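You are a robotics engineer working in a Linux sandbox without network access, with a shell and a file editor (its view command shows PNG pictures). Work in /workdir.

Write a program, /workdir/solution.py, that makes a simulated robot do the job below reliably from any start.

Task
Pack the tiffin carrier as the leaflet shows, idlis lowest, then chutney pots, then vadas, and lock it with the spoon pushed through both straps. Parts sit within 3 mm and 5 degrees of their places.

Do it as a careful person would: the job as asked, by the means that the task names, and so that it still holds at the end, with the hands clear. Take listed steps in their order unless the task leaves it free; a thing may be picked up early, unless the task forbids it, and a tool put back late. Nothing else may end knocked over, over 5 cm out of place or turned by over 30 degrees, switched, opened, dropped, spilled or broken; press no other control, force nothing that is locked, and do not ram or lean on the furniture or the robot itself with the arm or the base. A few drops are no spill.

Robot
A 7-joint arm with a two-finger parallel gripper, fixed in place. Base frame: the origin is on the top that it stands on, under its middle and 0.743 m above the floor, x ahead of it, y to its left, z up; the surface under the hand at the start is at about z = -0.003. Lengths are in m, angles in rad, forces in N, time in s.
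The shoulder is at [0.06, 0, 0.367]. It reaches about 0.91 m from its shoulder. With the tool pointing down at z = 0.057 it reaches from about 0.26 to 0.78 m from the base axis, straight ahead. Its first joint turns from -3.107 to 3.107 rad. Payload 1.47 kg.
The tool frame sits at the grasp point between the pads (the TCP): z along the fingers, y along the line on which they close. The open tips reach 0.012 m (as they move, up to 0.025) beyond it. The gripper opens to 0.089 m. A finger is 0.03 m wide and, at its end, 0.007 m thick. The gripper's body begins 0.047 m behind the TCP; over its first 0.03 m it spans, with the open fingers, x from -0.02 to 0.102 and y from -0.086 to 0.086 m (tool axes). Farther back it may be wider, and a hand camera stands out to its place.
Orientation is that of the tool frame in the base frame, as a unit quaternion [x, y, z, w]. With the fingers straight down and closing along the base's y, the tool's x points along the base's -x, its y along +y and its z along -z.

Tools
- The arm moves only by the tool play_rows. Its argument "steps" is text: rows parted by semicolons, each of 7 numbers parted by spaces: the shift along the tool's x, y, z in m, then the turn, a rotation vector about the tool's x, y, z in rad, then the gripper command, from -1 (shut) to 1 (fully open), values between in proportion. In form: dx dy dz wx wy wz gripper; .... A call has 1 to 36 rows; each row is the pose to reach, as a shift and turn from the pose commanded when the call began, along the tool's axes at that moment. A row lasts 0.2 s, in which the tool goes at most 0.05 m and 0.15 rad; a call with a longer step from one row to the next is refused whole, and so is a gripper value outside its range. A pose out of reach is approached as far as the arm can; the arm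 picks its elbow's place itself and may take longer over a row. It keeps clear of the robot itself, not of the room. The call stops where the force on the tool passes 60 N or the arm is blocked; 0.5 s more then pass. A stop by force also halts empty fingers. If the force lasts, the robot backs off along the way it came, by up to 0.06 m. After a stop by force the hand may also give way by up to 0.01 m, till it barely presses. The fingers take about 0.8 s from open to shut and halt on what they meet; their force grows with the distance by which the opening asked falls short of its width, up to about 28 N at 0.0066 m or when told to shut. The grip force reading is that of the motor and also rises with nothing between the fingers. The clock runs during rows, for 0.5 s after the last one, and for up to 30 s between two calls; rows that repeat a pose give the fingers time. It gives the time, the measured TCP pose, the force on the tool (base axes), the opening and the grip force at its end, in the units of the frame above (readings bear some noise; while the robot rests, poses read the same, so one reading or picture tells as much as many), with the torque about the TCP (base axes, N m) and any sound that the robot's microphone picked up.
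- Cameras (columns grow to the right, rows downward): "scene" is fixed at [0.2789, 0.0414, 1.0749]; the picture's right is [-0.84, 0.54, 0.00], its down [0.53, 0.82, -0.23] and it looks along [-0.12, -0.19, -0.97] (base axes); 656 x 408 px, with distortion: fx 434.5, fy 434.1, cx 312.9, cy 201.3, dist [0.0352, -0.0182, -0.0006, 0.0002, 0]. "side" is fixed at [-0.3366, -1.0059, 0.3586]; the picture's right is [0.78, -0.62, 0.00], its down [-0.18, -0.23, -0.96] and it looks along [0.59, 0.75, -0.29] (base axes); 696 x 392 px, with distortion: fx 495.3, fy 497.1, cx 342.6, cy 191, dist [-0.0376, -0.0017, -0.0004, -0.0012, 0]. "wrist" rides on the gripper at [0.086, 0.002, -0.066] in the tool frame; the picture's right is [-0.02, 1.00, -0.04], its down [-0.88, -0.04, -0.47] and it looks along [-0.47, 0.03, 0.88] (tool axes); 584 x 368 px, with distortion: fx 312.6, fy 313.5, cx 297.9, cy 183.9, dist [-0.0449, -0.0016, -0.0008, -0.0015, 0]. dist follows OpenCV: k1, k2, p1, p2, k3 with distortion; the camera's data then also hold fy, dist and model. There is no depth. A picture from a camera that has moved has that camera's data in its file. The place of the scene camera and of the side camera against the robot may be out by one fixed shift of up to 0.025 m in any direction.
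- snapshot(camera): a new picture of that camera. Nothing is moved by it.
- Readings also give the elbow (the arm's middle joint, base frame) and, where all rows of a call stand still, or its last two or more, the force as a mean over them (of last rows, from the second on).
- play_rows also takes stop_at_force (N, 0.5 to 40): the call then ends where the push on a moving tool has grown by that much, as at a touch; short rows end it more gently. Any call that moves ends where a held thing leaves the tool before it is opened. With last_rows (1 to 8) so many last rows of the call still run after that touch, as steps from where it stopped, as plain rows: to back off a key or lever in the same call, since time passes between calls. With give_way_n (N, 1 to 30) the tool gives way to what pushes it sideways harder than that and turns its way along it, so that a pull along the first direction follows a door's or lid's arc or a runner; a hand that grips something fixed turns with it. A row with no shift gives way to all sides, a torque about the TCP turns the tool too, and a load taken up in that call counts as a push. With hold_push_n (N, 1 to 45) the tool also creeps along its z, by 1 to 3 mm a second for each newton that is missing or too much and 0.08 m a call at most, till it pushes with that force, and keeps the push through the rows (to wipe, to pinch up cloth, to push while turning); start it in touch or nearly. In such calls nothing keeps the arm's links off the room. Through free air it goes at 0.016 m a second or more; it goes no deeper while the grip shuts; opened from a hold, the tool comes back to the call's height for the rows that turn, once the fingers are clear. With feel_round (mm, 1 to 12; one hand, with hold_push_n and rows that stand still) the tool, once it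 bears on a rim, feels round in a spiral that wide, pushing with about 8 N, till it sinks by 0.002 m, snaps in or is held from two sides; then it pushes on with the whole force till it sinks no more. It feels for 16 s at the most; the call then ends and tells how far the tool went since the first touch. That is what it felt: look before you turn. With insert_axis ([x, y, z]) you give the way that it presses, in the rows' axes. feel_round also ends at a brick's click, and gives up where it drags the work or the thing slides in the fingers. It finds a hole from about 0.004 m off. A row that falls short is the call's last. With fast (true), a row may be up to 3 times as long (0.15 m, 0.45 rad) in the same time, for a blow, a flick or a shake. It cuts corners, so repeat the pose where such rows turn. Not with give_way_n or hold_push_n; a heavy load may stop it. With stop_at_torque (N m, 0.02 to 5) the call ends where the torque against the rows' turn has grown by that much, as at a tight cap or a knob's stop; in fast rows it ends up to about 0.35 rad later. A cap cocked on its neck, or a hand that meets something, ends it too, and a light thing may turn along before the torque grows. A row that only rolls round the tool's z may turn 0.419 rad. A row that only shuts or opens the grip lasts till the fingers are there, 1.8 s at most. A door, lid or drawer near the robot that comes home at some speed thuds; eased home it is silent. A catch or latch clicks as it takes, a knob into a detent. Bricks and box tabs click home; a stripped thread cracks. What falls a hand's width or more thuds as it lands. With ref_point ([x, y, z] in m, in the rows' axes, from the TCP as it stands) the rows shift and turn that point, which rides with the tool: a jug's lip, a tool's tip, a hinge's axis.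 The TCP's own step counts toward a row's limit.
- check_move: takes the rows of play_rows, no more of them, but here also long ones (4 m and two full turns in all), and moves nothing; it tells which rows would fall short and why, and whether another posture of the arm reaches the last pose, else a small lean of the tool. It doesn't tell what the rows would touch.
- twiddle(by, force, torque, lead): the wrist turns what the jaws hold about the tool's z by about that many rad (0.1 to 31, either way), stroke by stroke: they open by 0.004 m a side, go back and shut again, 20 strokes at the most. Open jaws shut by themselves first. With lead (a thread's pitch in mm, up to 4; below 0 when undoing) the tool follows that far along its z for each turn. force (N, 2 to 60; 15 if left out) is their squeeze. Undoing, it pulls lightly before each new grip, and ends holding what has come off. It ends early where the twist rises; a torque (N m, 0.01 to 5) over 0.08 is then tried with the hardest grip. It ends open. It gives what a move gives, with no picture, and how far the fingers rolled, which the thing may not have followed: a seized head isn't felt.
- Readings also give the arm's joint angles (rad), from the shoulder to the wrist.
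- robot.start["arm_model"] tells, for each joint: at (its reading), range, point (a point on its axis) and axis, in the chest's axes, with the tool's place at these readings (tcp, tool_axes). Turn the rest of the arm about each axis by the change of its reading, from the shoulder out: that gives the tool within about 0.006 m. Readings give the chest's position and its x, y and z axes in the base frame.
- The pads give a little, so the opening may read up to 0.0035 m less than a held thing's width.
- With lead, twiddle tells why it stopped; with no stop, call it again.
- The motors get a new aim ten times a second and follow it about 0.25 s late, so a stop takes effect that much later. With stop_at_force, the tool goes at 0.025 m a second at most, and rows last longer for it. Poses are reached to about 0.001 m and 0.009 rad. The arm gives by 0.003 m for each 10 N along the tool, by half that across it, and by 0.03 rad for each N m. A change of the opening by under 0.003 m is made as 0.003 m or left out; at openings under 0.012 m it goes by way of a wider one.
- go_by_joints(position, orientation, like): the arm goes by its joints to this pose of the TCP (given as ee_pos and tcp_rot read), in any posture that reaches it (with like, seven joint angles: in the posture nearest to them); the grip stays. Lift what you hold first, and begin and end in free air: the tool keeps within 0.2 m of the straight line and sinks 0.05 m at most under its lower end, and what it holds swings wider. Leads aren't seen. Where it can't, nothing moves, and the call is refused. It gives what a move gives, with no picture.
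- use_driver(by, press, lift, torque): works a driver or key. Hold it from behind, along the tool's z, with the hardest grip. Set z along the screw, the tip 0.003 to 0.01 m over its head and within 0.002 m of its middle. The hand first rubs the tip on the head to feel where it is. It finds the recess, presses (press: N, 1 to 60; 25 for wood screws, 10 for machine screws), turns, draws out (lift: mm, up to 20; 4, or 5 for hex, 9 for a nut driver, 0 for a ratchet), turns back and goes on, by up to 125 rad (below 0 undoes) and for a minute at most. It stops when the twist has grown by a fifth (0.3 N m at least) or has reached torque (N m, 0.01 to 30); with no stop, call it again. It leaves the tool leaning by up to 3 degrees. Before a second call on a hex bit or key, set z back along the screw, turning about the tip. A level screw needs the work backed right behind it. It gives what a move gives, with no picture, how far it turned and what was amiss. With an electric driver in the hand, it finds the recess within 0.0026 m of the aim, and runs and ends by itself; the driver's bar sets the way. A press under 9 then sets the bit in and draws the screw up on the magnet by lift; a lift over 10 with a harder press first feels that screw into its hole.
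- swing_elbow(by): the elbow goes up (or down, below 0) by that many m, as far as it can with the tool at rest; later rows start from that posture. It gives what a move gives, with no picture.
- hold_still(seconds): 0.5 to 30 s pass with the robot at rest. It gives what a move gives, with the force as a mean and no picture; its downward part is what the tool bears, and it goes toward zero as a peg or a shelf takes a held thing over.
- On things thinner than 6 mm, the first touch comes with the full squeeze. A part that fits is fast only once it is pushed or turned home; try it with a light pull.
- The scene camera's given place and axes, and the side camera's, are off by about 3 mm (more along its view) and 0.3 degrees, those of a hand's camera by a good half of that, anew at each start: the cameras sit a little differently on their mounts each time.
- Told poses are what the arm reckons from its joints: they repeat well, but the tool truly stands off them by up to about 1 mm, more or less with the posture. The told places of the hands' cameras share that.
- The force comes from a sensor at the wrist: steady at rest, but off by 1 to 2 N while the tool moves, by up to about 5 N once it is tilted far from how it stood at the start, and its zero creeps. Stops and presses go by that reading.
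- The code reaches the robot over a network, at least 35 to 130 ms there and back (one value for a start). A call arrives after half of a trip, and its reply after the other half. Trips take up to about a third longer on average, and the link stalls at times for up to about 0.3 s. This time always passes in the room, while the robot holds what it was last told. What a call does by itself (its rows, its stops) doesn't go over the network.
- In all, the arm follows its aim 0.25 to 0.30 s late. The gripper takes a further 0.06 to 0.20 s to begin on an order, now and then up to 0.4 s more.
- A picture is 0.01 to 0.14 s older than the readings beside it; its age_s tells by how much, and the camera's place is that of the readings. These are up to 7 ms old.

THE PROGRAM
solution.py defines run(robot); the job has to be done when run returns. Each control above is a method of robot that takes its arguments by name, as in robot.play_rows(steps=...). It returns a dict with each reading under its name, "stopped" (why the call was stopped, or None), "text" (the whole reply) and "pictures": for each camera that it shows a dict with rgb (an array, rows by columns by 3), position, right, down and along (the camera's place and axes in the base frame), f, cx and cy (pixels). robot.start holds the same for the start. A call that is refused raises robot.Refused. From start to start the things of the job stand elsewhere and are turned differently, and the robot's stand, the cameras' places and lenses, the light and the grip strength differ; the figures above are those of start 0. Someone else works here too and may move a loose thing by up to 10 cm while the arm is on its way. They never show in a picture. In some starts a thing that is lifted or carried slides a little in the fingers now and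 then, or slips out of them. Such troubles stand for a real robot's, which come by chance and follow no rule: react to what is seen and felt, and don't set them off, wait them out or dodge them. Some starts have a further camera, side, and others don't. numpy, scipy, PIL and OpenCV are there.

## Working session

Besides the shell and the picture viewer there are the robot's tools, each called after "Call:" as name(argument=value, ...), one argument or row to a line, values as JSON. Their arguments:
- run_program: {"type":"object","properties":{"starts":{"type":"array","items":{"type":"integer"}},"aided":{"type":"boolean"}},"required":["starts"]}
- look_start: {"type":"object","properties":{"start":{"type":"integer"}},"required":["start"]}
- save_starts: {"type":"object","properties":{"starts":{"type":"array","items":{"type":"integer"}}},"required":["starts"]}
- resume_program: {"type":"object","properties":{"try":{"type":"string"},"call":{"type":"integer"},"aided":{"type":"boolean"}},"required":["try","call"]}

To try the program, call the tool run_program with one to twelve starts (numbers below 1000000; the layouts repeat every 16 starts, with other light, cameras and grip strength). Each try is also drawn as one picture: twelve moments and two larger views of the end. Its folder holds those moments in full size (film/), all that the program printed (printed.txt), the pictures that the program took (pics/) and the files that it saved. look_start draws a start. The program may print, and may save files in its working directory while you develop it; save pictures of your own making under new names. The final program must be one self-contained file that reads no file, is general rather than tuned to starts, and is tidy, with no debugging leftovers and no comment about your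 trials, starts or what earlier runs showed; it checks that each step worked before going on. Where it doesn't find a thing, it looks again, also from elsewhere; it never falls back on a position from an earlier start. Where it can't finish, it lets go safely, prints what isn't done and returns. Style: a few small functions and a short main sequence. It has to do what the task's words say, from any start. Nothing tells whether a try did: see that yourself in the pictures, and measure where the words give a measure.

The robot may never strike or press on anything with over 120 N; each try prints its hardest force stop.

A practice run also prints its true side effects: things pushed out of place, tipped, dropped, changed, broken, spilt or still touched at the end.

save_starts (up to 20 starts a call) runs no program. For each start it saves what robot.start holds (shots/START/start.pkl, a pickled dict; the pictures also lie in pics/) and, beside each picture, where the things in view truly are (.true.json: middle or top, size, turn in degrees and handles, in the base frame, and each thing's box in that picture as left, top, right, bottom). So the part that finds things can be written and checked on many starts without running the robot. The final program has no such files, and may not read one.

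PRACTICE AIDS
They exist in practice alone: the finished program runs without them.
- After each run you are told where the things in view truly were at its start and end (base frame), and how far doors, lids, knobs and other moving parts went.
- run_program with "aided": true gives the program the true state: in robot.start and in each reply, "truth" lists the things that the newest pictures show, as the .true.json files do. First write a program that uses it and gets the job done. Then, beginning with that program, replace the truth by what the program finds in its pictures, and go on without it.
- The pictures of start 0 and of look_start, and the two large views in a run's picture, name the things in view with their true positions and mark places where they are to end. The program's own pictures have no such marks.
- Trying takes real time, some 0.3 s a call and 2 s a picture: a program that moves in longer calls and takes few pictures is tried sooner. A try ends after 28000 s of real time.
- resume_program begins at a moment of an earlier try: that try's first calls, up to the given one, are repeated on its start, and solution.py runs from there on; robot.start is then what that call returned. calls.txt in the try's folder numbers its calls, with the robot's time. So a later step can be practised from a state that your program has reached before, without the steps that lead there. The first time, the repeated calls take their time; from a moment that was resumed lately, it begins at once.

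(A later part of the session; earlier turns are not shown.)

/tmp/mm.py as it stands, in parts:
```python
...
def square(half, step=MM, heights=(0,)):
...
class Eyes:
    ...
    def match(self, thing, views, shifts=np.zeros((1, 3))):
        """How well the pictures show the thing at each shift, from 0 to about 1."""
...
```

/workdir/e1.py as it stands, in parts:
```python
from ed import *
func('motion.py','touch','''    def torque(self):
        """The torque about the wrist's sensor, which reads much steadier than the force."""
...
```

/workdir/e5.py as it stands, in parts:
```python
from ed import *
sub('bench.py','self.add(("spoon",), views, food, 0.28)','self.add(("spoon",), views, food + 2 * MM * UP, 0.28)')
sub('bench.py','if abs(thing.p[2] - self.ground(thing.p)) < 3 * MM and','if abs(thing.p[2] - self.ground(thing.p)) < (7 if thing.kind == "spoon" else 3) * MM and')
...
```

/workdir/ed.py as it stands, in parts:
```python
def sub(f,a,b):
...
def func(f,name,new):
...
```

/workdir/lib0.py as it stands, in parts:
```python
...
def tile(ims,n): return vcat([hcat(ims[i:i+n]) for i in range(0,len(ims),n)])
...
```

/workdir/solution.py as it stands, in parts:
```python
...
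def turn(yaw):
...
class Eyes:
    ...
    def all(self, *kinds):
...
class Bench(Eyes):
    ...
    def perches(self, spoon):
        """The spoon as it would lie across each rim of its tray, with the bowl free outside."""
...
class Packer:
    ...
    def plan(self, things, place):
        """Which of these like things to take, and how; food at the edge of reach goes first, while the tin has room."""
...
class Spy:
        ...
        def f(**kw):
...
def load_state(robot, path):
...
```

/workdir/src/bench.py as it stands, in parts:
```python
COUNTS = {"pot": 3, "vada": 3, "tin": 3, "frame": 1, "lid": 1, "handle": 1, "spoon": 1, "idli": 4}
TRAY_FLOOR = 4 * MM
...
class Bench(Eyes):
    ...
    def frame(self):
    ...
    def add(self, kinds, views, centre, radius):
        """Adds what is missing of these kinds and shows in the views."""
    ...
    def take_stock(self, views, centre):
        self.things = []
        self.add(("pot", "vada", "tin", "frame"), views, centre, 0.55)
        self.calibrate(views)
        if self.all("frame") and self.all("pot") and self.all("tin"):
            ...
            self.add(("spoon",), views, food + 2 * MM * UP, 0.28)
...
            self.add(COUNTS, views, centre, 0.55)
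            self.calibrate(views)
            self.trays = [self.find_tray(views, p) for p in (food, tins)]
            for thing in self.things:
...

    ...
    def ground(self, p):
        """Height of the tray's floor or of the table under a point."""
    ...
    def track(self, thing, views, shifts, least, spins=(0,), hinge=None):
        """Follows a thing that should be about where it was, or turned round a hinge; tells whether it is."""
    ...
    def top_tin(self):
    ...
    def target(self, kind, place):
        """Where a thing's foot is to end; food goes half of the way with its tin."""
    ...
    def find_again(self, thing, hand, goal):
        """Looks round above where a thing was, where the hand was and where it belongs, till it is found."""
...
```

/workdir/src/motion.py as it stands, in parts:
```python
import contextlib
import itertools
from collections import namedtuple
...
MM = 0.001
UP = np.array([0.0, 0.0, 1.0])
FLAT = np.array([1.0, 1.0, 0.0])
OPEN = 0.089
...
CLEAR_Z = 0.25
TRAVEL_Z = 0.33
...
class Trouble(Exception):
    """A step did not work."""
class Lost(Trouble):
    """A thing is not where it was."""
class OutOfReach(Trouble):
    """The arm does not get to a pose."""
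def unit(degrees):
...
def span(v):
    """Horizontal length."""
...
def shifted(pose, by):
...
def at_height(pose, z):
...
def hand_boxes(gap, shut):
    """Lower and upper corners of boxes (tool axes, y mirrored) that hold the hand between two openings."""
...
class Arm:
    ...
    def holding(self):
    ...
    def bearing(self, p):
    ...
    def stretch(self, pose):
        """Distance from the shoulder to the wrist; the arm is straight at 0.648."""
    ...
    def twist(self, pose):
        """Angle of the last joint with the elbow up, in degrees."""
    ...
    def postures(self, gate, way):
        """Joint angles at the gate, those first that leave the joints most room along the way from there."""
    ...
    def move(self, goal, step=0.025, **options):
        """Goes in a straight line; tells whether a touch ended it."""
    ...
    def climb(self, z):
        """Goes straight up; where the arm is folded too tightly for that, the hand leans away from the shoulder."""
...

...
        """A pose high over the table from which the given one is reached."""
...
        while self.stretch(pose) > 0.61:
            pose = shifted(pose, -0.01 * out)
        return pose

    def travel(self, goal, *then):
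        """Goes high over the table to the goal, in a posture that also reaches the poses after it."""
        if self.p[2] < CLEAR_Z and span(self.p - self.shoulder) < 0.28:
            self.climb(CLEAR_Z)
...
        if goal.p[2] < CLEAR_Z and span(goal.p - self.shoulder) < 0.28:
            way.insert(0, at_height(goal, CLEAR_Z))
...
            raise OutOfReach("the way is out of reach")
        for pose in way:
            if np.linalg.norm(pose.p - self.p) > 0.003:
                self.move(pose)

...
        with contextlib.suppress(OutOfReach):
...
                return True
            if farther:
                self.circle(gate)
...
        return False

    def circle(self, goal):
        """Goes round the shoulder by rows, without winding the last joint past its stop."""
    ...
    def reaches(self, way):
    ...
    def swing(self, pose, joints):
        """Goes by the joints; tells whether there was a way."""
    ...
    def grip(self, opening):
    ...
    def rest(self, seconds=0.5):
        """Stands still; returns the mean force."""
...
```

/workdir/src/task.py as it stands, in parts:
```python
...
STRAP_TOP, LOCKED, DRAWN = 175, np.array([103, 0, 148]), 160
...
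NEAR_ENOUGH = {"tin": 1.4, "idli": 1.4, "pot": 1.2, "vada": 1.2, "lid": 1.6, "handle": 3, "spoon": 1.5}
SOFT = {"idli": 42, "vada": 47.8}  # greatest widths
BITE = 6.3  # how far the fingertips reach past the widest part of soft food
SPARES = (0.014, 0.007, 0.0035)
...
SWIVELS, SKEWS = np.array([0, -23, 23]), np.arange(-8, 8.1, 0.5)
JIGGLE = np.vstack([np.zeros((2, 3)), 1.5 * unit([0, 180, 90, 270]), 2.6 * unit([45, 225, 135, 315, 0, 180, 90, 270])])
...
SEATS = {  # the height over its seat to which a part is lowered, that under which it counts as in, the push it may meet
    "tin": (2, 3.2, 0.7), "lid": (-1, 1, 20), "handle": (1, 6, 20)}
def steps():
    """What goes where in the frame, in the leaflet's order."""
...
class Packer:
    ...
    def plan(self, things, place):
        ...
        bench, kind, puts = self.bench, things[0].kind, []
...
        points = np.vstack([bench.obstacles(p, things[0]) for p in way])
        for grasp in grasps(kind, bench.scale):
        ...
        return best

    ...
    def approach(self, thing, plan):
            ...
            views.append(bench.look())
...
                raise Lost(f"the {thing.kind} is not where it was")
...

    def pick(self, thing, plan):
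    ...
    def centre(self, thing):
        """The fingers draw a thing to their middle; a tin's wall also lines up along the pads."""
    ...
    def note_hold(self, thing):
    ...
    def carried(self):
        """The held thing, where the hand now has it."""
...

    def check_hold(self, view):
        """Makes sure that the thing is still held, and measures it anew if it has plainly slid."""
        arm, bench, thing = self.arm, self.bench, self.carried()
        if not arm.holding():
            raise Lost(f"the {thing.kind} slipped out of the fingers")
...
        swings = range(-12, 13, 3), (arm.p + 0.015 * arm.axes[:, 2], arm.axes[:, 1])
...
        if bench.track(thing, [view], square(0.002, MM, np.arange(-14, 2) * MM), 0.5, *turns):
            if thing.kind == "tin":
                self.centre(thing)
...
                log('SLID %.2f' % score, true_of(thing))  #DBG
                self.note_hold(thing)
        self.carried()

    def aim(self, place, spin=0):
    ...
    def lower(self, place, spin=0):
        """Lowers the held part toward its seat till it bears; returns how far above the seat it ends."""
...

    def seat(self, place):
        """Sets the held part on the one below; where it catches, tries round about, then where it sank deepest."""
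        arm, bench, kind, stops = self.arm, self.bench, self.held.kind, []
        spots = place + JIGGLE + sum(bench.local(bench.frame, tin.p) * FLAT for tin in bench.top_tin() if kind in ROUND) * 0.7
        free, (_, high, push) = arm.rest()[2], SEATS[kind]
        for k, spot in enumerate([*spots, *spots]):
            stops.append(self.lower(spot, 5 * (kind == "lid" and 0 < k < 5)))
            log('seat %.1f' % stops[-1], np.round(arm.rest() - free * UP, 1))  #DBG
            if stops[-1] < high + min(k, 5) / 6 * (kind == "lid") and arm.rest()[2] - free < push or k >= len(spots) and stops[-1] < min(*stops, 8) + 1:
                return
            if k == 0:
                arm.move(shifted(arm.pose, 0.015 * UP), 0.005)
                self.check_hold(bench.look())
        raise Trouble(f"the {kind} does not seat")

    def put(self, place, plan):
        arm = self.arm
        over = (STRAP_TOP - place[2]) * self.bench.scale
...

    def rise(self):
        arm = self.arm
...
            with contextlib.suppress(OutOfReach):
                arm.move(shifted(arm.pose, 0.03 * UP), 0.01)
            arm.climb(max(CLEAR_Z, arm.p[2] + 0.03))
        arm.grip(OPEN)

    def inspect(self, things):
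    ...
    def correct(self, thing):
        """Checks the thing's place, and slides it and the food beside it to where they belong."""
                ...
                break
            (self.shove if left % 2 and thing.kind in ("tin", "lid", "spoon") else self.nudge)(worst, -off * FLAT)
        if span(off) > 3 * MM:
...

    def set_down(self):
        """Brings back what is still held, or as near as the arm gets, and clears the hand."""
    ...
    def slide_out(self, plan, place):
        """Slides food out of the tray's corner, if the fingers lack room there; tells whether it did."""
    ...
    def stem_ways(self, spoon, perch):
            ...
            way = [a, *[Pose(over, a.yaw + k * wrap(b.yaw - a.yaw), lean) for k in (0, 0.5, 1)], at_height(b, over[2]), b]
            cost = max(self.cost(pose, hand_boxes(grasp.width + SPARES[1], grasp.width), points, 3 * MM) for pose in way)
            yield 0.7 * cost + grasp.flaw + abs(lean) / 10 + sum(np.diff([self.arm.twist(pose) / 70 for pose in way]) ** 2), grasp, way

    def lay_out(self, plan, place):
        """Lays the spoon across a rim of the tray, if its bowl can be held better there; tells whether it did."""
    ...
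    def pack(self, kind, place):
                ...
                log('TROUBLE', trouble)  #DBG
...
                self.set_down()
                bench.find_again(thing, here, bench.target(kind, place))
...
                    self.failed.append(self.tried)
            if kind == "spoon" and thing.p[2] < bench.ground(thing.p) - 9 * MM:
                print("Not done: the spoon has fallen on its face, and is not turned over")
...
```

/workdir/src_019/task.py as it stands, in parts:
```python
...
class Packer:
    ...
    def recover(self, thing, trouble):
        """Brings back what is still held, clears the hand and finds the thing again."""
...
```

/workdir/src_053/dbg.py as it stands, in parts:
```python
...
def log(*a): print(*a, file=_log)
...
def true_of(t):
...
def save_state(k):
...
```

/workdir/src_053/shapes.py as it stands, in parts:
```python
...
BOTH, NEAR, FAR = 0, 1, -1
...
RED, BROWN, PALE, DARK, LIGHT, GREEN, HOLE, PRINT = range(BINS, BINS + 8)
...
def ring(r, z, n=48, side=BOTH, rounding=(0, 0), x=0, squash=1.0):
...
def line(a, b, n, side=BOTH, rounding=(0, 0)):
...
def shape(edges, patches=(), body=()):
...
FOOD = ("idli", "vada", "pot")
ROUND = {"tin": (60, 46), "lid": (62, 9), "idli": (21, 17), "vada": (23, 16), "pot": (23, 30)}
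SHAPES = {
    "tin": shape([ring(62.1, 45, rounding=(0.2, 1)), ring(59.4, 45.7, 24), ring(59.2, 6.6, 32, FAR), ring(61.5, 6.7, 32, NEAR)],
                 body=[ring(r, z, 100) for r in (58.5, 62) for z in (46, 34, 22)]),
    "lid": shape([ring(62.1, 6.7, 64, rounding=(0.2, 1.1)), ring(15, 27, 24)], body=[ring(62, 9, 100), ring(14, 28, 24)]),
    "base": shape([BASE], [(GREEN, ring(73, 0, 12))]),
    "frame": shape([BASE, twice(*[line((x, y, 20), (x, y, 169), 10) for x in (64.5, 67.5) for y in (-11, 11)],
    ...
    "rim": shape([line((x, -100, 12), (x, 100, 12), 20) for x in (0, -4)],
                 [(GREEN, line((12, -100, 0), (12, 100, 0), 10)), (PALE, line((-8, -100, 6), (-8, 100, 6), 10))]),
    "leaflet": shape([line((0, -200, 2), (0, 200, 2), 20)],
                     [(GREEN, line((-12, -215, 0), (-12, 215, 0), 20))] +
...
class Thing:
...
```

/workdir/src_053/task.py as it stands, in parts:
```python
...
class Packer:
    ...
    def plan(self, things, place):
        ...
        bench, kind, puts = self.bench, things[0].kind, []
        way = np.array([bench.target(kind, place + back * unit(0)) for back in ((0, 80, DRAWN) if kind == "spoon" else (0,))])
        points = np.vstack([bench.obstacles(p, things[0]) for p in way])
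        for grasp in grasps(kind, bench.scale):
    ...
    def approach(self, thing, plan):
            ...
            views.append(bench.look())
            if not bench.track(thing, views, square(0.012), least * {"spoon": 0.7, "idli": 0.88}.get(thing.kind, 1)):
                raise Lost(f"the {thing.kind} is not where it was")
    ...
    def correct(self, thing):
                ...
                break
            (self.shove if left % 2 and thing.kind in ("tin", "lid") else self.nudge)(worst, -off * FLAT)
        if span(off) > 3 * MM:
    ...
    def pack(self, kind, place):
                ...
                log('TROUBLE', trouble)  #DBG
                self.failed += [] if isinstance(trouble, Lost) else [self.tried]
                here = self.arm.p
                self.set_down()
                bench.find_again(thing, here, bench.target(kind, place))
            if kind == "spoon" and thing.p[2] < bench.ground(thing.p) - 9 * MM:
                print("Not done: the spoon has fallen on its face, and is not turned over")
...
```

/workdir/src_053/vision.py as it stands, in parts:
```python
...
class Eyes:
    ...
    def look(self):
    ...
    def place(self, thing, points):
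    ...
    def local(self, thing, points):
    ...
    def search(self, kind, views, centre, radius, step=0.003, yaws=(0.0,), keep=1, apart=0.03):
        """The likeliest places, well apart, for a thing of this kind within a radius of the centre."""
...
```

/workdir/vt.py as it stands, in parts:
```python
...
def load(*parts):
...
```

```bash
cd /workdir && cat ed.py && cat > /tmp/e.py <<'E'
from ed import *
func('motion.py','gate','''    def gate(self, pose, farther=0.0):
        """A pose high over the table from which the given one is reached."""
        out, lack = unit(self.bearing(pose.p)), self.keep_off + farther - span(pose.p - self.shoulder)
        pose = shifted(at_height(pose, max(pose.p[2], TRAVEL_Z)), max(lack, 0) * out)
        while self.stretch(pose) > 0.61:
            pose = shifted(pose, -0.01 * out)
        return pose
''')
func('motion.py','travel','''    def travel(self, goal, *then):
        """Goes high over the table to the goal, in a posture that also reaches the poses after it."""
        if self.p[2] < CLEAR_Z and span(self.p - self.shoulder) < 0.28:
            self.climb(CLEAR_Z)
        way = [goal]
        if goal.p[2] < CLEAR_Z and span(goal.p - self.shoulder) < 0.28:
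            way.insert(0, at_height(goal, CLEAR_Z))
        if not any(self.cross(way + list(then), farther) for farther in (0, 0.08)):
            raise OutOfReach("the way is out of reach")
        for pose in way:
            if np.linalg.norm(pose.p - self.p) > 0.003:
                self.move(pose)

    def cross(self, way, farther):
        """Goes to the gate of a way; farther out, the elbow has more room. Tells whether the way is then in reach."""
        start, gate = self.gate(self.pose, farther), self.gate(way[0], farther)
        with contextlib.suppress(OutOfReach):
            if np.linalg.norm(start.p - self.p) > 0.01:
                self.move(start)
            if any(self.swing(gate, joints) and self.reaches(way) for joints in self.postures(gate, way)):
                return True
            if farther:
                self.circle(gate)
                return self.reaches(way)
        return False
''')
func('task.py','rise','''    def rise(self):
        arm = self.arm
        if arm.p[2] < CLEAR_Z + 0.03:
            with contextlib.suppress(OutOfReach):
                arm.move(shifted(arm.pose, 0.03 * UP), 0.01)
            arm.climb(max(CLEAR_Z, arm.p[2] + 0.03))
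        arm.grip(OPEN)
''')
sub('task.py','{"spoon": 0.7, "idli": 0.88}','{"spoon": 0.7, "pot": 0.7, "idli": 0.88}')
sub('task.py','''                self.failed += [] if isinstance(trouble, Lost) else [self.tried]
                here = self.arm.p
                self.set_down()
                bench.find_again(thing, here, bench.target(kind, place))
''','''                here, was = self.arm.p, thing.p
                self.set_down()
                bench.find_again(thing, here, bench.target(kind, place))
                if not isinstance(trouble, Lost) or span(thing.p - was) < 0.003:
                    self.failed.append(self.tried)
''')
sub('bench.py','''            self.add(COUNTS, views, centre, 0.55)
''','''            self.add(("lid",), views, tins, 0.22)
            self.add(COUNTS, views, centre, 0.55)
''')
sub('task.py','''        way = np.array([bench.target(kind, place + back * unit(0)) for back in ((0, 80, DRAWN) if kind == "spoon" else (0,))])
''','''        backs = np.linspace(0, DRAWN, 6 if kind == "spoon" else 1)
        way = np.array([bench.target(kind, place + back * unit(0)) for back in backs])
''')
sub('task.py','thing.kind in ("tin", "lid") else','thing.kind in ("tin", "lid", "spoon") else')
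func('task.py','check_hold','''    def check_hold(self, view):
        """Makes sure that the thing is still held, and measures it anew if it has plainly slid."""
        arm, bench, thing = self.arm, self.bench, self.carried()
        if not arm.holding():
            raise Lost(f"the {thing.kind} slipped out of the fingers")
        score, p, axes = bench.match(thing, [view], square(0.7 * MM, 0.35 * MM)).max(), thing.p, thing.axes
        swings = range(-12, 13, 3), (arm.p + 0.015 * arm.axes[:, 2], arm.axes[:, 1])
        turns = {"tin": swings, "lid": swings, "spoon": (SKEWS,)}.get(thing.kind, ())
        if bench.track(thing, [view], square(0.002, MM, np.arange(-14, 2) * MM), 0.5, *turns):
            if thing.kind == "tin":
                self.centre(thing)
            elif thing.kind == "handle":
                thing.put(p * FLAT + thing.p * UP, axes)
            if thing.p[2] < p[2] - 2.5 * MM or score < 0.6 * thing.score:
                log('SLID %.2f' % score, true_of(thing))  #DBG
                self.note_hold(thing)
        self.carried()
''')
E
PYTHONPATH=. python3 /tmp/e.py && ./mk task.py dbg.py && diff -r src_053 src | grep -c '^[<>]'; ls runs/054_start163/state*.pkl runs/054_start147/state*.pkl | sort -t e -k3 -n | tr '\n' ' ' | sed 's#runs/054_start##g'; grep -l "load_state\|spoon_turn" t*.py
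```

```text
def sub(f,a,b):
    s=open('/workdir/src/'+f).read(); assert s.count(a)==1,(f,a,s.count(a)); open('/workdir/src/'+f,'w').write(s.replace(a,b))
def func(f,name,new):
    "replace a method or function"
    import re
    s=open('/workdir/src/'+f).read(); g=re.search(r'^( *)def %s\('%name,s,re.M); ind=g[1]
    e=re.compile(r'\n+(?= {0,%d}\S)'%len(ind)).search(s,g.end()); end=e.start() if e else len(s)-1
    open('/workdir/src/'+f,'w').write(s[:g.start()]+new.strip('\n')+s[end:] if new else s[:g.start()].rstrip('\n')+s[end:])
71
147/state1000.pkl 147/state107.pkl 147/state163.pkl 147/state217.pkl 147/state371.pkl 147/state458.pkl 147/state558.pkl 147/state598.pkl 147/state637.pkl 147/state66.pkl 147/state677.pkl 147/state717.pkl 147/state773.pkl 147/state829.pkl 147/state874.pkl 147/state922.pkl 147/state965.pkl 163/state1004.pkl 163/state111.pkl 163/state1166.pkl 163/state1304.pkl 163/state1372.pkl 163/state1478.pkl 163/state1518.pkl 163/state1548.pkl 163/state1820.pkl 163/state186.pkl 163/state237.pkl 163/state294.pkl 163/state357.pkl 163/state592.pkl 163/state62.pkl 163/state633.pkl 163/state673.pkl 163/state704.pkl 163/state734.pkl 163/state764.pkl 163/state794.pkl 163/state824.pkl 163/state862.pkl 163/state902.pkl 163/state943.pkl t35.py
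```

```bash
cd /workdir && cat > t75.py <<'E'
import os,sys,glob,re,pickle,types,numpy as np
os.makedirs('/tmp/w',exist_ok=True); os.chdir('/tmp/w')
m=types.ModuleType('m'); exec(open('/workdir/solution.py').read(),m.__dict__); m.log=lambda *a:None
def packer(run,which=-1,pat='PLAN spoon'):
    Ls=open(f'/workdir/runs/{run}/log.txt').read().split('\n'); n=[Ls[i-1].split()[1] for i,l in enumerate(Ls) if l.startswith(pat)][which]
    return m.load_state(types.SimpleNamespace(start=pickle.load(open(f'/workdir/runs/{run}/start.pkl','rb'))),f'{run}/state{n}.pkl')
if __name__=='__main__':
  for run in sys.argv[1:]:
    k=packer(run,0,'PLAN handle'); b=k.bench; f=b.frame; ax=f.axes; out=[]
    for by in (0,-23,23):
        f.axes=m.turn(by)@ax; p=k.plan(b.perches(*b.all('spoon')),m.LOCKED); out.append('%d: %.1f l%d e%d fl%d'%(by,p.cost,p.grasp.lean,p.put_turn,p.grasp.flaw))
    print(run,*out,b.all('leaflet'),'tb%.1f'%(b.table*1000),sep=' | ')
E
timeout 550 python3 t75.py 054_start163 054_start147 054_start149 051_start131 051_start133 054_start136 054_start135
```

```text
054_start163 | 0: 17.2 l-15 e0 fl0 | -23: 10.6 l-15 e0 fl0 | 23: 8.0 l0 e0 fl0 | [leaflet[472.1  10.   -6.6] y-3.0 t0.0 s0.76] | tb-6.6
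054_start147 | 0: 22.3 l-15 e0 fl8 | -23: 8.8 l0 e0 fl0 | 23: 2.9 l12 e180 fl0 | [leaflet[471.8  20.   -5.5] y-3.0 t0.0 s0.74] | tb-5.5
054_start149 | 0: 122.3 l-15 e0 fl0 | -23: 29.9 l-15 e0 fl8 | 23: 8.9 l-15 e0 fl0 | [leaflet[456.5  44.   -3.7] y0.0 t0.0 s0.73] | tb-3.7
051_start131 | 0: 22.2 l-15 e0 fl8 | -23: 9.3 l-15 e0 fl0 | 23: 2.9 l12 e180 fl0 | [leaflet[472.   20.3  -5.9] y-3.0 t0.0 s0.76] | tb-5.9
051_start133 | 0: 51.8 l-15 e0 fl8 | -23: 9.2 l-15 e0 fl0 | 23: 8.9 l-15 e0 fl0 | [leaflet[455.3  43.6  -3.5] y0.0 t0.0 s0.75] | tb-3.5
054_start136 | 0: 0.1 l0 e180 fl0 | -23: 0.1 l0 e180 fl0 | 23: 0.1 l0 e180 fl0 | [leaflet[499.4 -96.5  -5.1] y3.0 t0.0 s0.75] | tb-5.1
054_start135 | 0: 2.4 l-15 e0 fl0 | -23: 1.2 l0 e0 fl0 | 23: 1.1 l0 e0 fl0 | [leaflet[ 485.  -402.5   -5.1] y-84.0 t0.0 s0.77] | tb-5.1
```

```bash
cd /workdir && cat > mkfinal <<'E'
#!/bin/bash
cd /workdir/src; cat motion.py shapes.py vision.py bench.py task.py | grep -v '#DBG' > ${1:-../solution.py}; python3 -m py_compile ${1:-../solution.py}
E
chmod +x mkfinal; ./mkfinal /tmp/final.py; cat > lint.py <<'E'
import ast,sys,builtins,collections,re
src=open(sys.argv[1]).read(); T=ast.parse(src)
words=collections.Counter(re.findall(r'\w+',src))
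defs={n.name for n in ast.walk(T) if isinstance(n,(ast.FunctionDef,ast.ClassDef))}|{n.id for n in ast.walk(T) if isinstance(n,ast.Name) and isinstance(n.ctx,ast.Store)}|{a.arg for a in ast.walk(T) if isinstance(a,ast.arg)}|{(a.asname or a.name) for n in ast.walk(T) if isinstance(n,(ast.Import,ast.ImportFrom)) for a in n.names}|{n.name for n in ast.walk(T) if isinstance(n,ast.ExceptHandler)}
print('undefined',{n.id for n in ast.walk(T) if isinstance(n,ast.Name)}-defs-set(dir(builtins)))
print('once',[d for d in defs if d and words[d]==1])
st={n.attr for n in ast.walk(T) if isinstance(n,ast.Attribute) and isinstance(n.ctx,ast.Store)}; ld={n.attr for n in ast.walk(T) if isinstance(n,ast.Attribute) and isinstance(n.ctx,ast.Load)}; print('attrs never read',st-ld)
for f in ast.walk(T):
    if isinstance(f,ast.FunctionDef):
        s={n.id for n in ast.walk(f) if isinstance(n,ast.Name) and isinstance(n.ctx,ast.Store)}|{a.arg for a in f.args.args}; l={n.id for n in ast.walk(f) if isinstance(n,ast.Name) and isinstance(n.ctx,ast.Load)}
        if s-l-{'_','self'}: print('unused',f.name,s-l)
        if f.end_lineno-f.lineno>22: print('long',f.name,f.end_lineno-f.lineno+1)
print('lines',src.count('\n'),'wide',[(i+1,len(l)) for i,l in enumerate(src.split('\n')) if len(l)>124])
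E
python3 lint.py /tmp/final.py; awk 'length>124' /tmp/final.py
```

```text
undefined set()
once ['run']
attrs never read set()
long fit 28
long pack 29
lines 1513 wide [(402, 128), (666, 129), (753, 126), (814, 137), (869, 132), (949, 131), (1116, 129), (1239, 126), (1243, 152), (1448, 135)]
    "tin": shape([ring(62.1, 45, rounding=(0.2, 1)), ring(59.4, 45.7, 24), ring(59.2, 6.6, 32, FAR), ring(61.5, 6.7, 32, NEAR)],
        spread = np.r_[np.repeat([0.3 * MM, 0.02 * MM, 0.004, 0.05], [2, 1, 3, 1]) * calibrate, np.tile(own, len(things))] + 1e-8
            trays.append([Thing("rim", centre + steps[s.argmax()] * unit(yaw), yaw, s.max()) for s, yaw in zip(scores, yaws)])
        things = [thing for kind in ("pot", "vada", "tin") for thing in self.search(kind, views, centre + TRAY_FLOOR * UP, 0.55, keep=3)]
            along = np.vstack([self.place(rim, line((x, -250, 13), (x, 250, 13), 100)[:, :3]) for rim in rims for x in (4, -1, -7)])
                self.track(spoon, views, square(0.002, MM, np.arange(-4, 5, 2) * MM), 0, range(-8, 9), (spoon.p, spoon.axes[:, 1]))
            if not bench.track(thing, views, square(0.012), least * {"spoon": 0.7, "pot": 0.7, "idli": 0.88}.get(thing.kind, 1)):
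        spots = place + JIGGLE + sum(bench.local(bench.frame, tin.p) * FLAT for tin in bench.top_tin() if kind in ROUND) * 0.7
            if stops[-1] < high + min(k, 5) / 6 * (kind == "lid") and arm.rest()[2] - free < push or k >= len(spots) and stops[-1] < min(*stops, 8) + 1:
            yield 0.7 * cost + grasp.flaw + abs(lean) / 10 + sum(np.diff([self.arm.twist(pose) / 70 for pose in way]) ** 2), grasp, way
```

```bash
cd /workdir && cat > /tmp/e.py <<'E'
from ed import *
sub('motion.py','import contextlib\nimport itertools','''"""Packs the tiffin carrier tier by tier and locks it with the spoon.

Arm moves the hand, Eyes and Bench find things with the hand's camera, and Packer takes, sets and checks each part.
"""
import contextlib
import itertools''')
sub('shapes.py','''    "tin": shape([ring(62.1, 45, rounding=(0.2, 1)), ring(59.4, 45.7, 24), ring(59.2, 6.6, 32, FAR), ring(61.5, 6.7, 32, NEAR)],
''','''    "tin": shape([ring(62.1, 45, rounding=(0.2, 1)), ring(59.4, 45.7, 24),
                  ring(59.2, 6.6, 32, FAR), ring(61.5, 6.7, 32, NEAR)],
''')
sub('vision.py','''        spread = np.r_[np.repeat([0.3 * MM, 0.02 * MM, 0.004, 0.05], [2, 1, 3, 1]) * calibrate, np.tile(own, len(things))] + 1e-8
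''','''        shared = np.repeat([0.3 * MM, 0.02 * MM, 0.004, 0.05], [2, 1, 3, 1]) * calibrate
        spread = np.r_[shared, np.tile(own, len(things))] + 1e-8
''')
sub('vision.py','''            trays.append([Thing("rim", centre + steps[s.argmax()] * unit(yaw), yaw, s.max()) for s, yaw in zip(scores, yaws)])
''','''            trays.append([Thing("rim", centre + steps[s.argmax()] * unit(yaw), yaw, s.max())
                          for s, yaw in zip(scores, yaws)])
''')
sub('bench.py','''        things = [thing for kind in ("pot", "vada", "tin") for thing in self.search(kind, views, centre + TRAY_FLOOR * UP, 0.55, keep=3)]
        things, scores = things + self.search("base", views, centre, 0.55, keep=3), {}
''','''        things, scores = self.search("base", views, centre, 0.55, keep=3), {}
        for kind in ("pot", "vada", "tin"):
            things += self.search(kind, views, centre + TRAY_FLOOR * UP, 0.55, keep=3)
''')
sub('bench.py','''            along = np.vstack([self.place(rim, line((x, -250, 13), (x, 250, 13), 100)[:, :3]) for rim in rims for x in (4, -1, -7)])
''','''            along = np.vstack([self.place(rim, SHAPES["rim"].body) for rim in rims])
''')
sub('shapes.py','''(PALE, line((-8, -100, 6), (-8, 100, 6), 10))]),
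''','''(PALE, line((-8, -100, 6), (-8, 100, 6), 10))],
                 [line((x, -250, 13), (x, 250, 13), 100) for x in (4, -1, -7)]),
''')
sub('bench.py','''                self.track(spoon, views, square(0.002, MM, np.arange(-4, 5, 2) * MM), 0, range(-8, 9), (spoon.p, spoon.axes[:, 1]))
''','''                shifts = square(0.002, MM, np.arange(-4, 5, 2) * MM)
                self.track(spoon, views, shifts, 0, range(-8, 9), (spoon.p, spoon.axes[:, 1]))
''')
sub('task.py','least * {"spoon": 0.7, "pot": 0.7, "idli": 0.88}.get(thing.kind, 1)','least * FAINTER.get(thing.kind, 1)')
sub('task.py','''SOFT = {''','''FAINTER = {"spoon": 0.7, "pot": 0.7, "idli": 0.88}  # these show less plainly from close by
SOFT = {''')
func('task.py','seat','''    def seat(self, place):
        """Sets the held part on the one below; where it catches, tries round about, then where it sank deepest."""
        arm, bench, kind, stops = self.arm, self.bench, self.held.kind, []
        play = sum(bench.local(bench.frame, tin.p) * FLAT for tin in bench.top_tin() if kind in ROUND)
        free, (_, high, push) = arm.rest()[2], SEATS[kind]
        for k, by in enumerate([*JIGGLE, *JIGGLE]):
            stops.append(self.lower(place + 0.7 * play + by, 5 * (kind == "lid" and 0 < k < 5)))
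            log('seat %.1f' % stops[-1], np.round(arm.rest() - free * UP, 1))  #DBG
            if stops[-1] < high + min(k, 5) / 6 * (kind == "lid") and arm.rest()[2] - free < push:
                return
            if k >= len(JIGGLE) and stops[-1] < min(*stops, 8) + 1:
                return
            if k == 0:
                arm.move(shifted(arm.pose, 0.015 * UP), 0.005)
                self.check_hold(bench.look())
        raise Trouble(f"the {kind} does not seat")
''')
sub('task.py','''            cost = max(self.cost(pose, hand_boxes(grasp.width + SPARES[1], grasp.width), points, 3 * MM) for pose in way)
            yield 0.7 * cost + grasp.flaw + abs(lean) / 10 + sum(np.diff([self.arm.twist(pose) / 70 for pose in way]) ** 2), grasp, way
''','''            boxes = hand_boxes(grasp.width + SPARES[1], grasp.width)
            cost = max(self.cost(pose, boxes, points, 3 * MM) for pose in way)
            winding = sum(np.diff([self.arm.twist(pose) / 70 for pose in way]) ** 2)
            yield 0.7 * cost + grasp.flaw + abs(lean) / 10 + winding, grasp, way
''')
func('task.py','pack','''    def recover(self, thing, place, trouble):
        """Clears the hand and finds the thing again; tells whether it lies about where it belongs."""
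        bench, kind, hand, was = self.bench, thing.kind, self.arm.p, thing.p
        print(f"Starting over with the {kind}: {trouble}")
        log('TROUBLE', trouble)  #DBG
        self.set_down()
        bench.find_again(thing, hand, bench.target(kind, place))
        if not isinstance(trouble, Lost) or span(thing.p - was) < 0.003:
            self.failed.append(self.tried)
        if kind == "spoon" and thing.p[2] < bench.ground(thing.p) - 9 * MM:
            print("Not done: the spoon has fallen on its face, and is not turned over")
        off = thing.p - bench.target(kind, place)
        return span(off) < (0.03 if kind in FOOD else 0.008) and abs(off[2]) < 0.006

    def pack(self, kind, place):
        """Brings one thing of this kind to its place; after trouble, finds it again and goes on from there."""
        bench, there = self.bench, False
        self.failed, choice = [], [thing for thing in bench.all(kind) if thing not in bench.packed]
        for _ in range(10):
            plan = self.plan(choice, place)
            thing, self.places[plan.thing] = plan.thing, place
            self.last_thing = thing; save_state(self)  #DBG
            log('PLAN', thing, 'c%.1f' % plan.cost, np.array(plan.grasp[:5]), np.array(plan[3:]))  #DBG
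            try:
                if not there:
                    if kind in FOOD and self.slide_out(plan, place) or kind == "spoon" and self.lay_out(plan, place):
                        continue
                    self.pick(thing, plan)
                    (self.thread if kind == "spoon" else self.put)(place, plan)
                self.correct(thing)
                return bench.packed.append(thing)
            except Trouble as trouble:
                there = self.recover(thing, place, trouble)
            if span(thing.p - bench.frame.p) < 0.07:
                choice = [thing]
        raise Trouble(f"the {kind} does not get into place")
''')
E
PYTHONPATH=. python3 /tmp/e.py && ./mkfinal /tmp/final.py && python3 lint.py /tmp/final.py && ./mk task.py dbg.py && cp -r src src_056 && timeout 300 python3 t75.py 054_start136
```

```text
undefined set()
once ['run']
attrs never read set()
long fit 29
lines 1532 wide []
054_start136 | 0: 0.1 l0 e180 fl0 | -23: 0.1 l0 e180 fl0 | 23: 0.1 l0 e180 fl0 | [leaflet[499.4 -96.5  -5.1] y3.0 t0.0 s0.75] | tb-5.1
```

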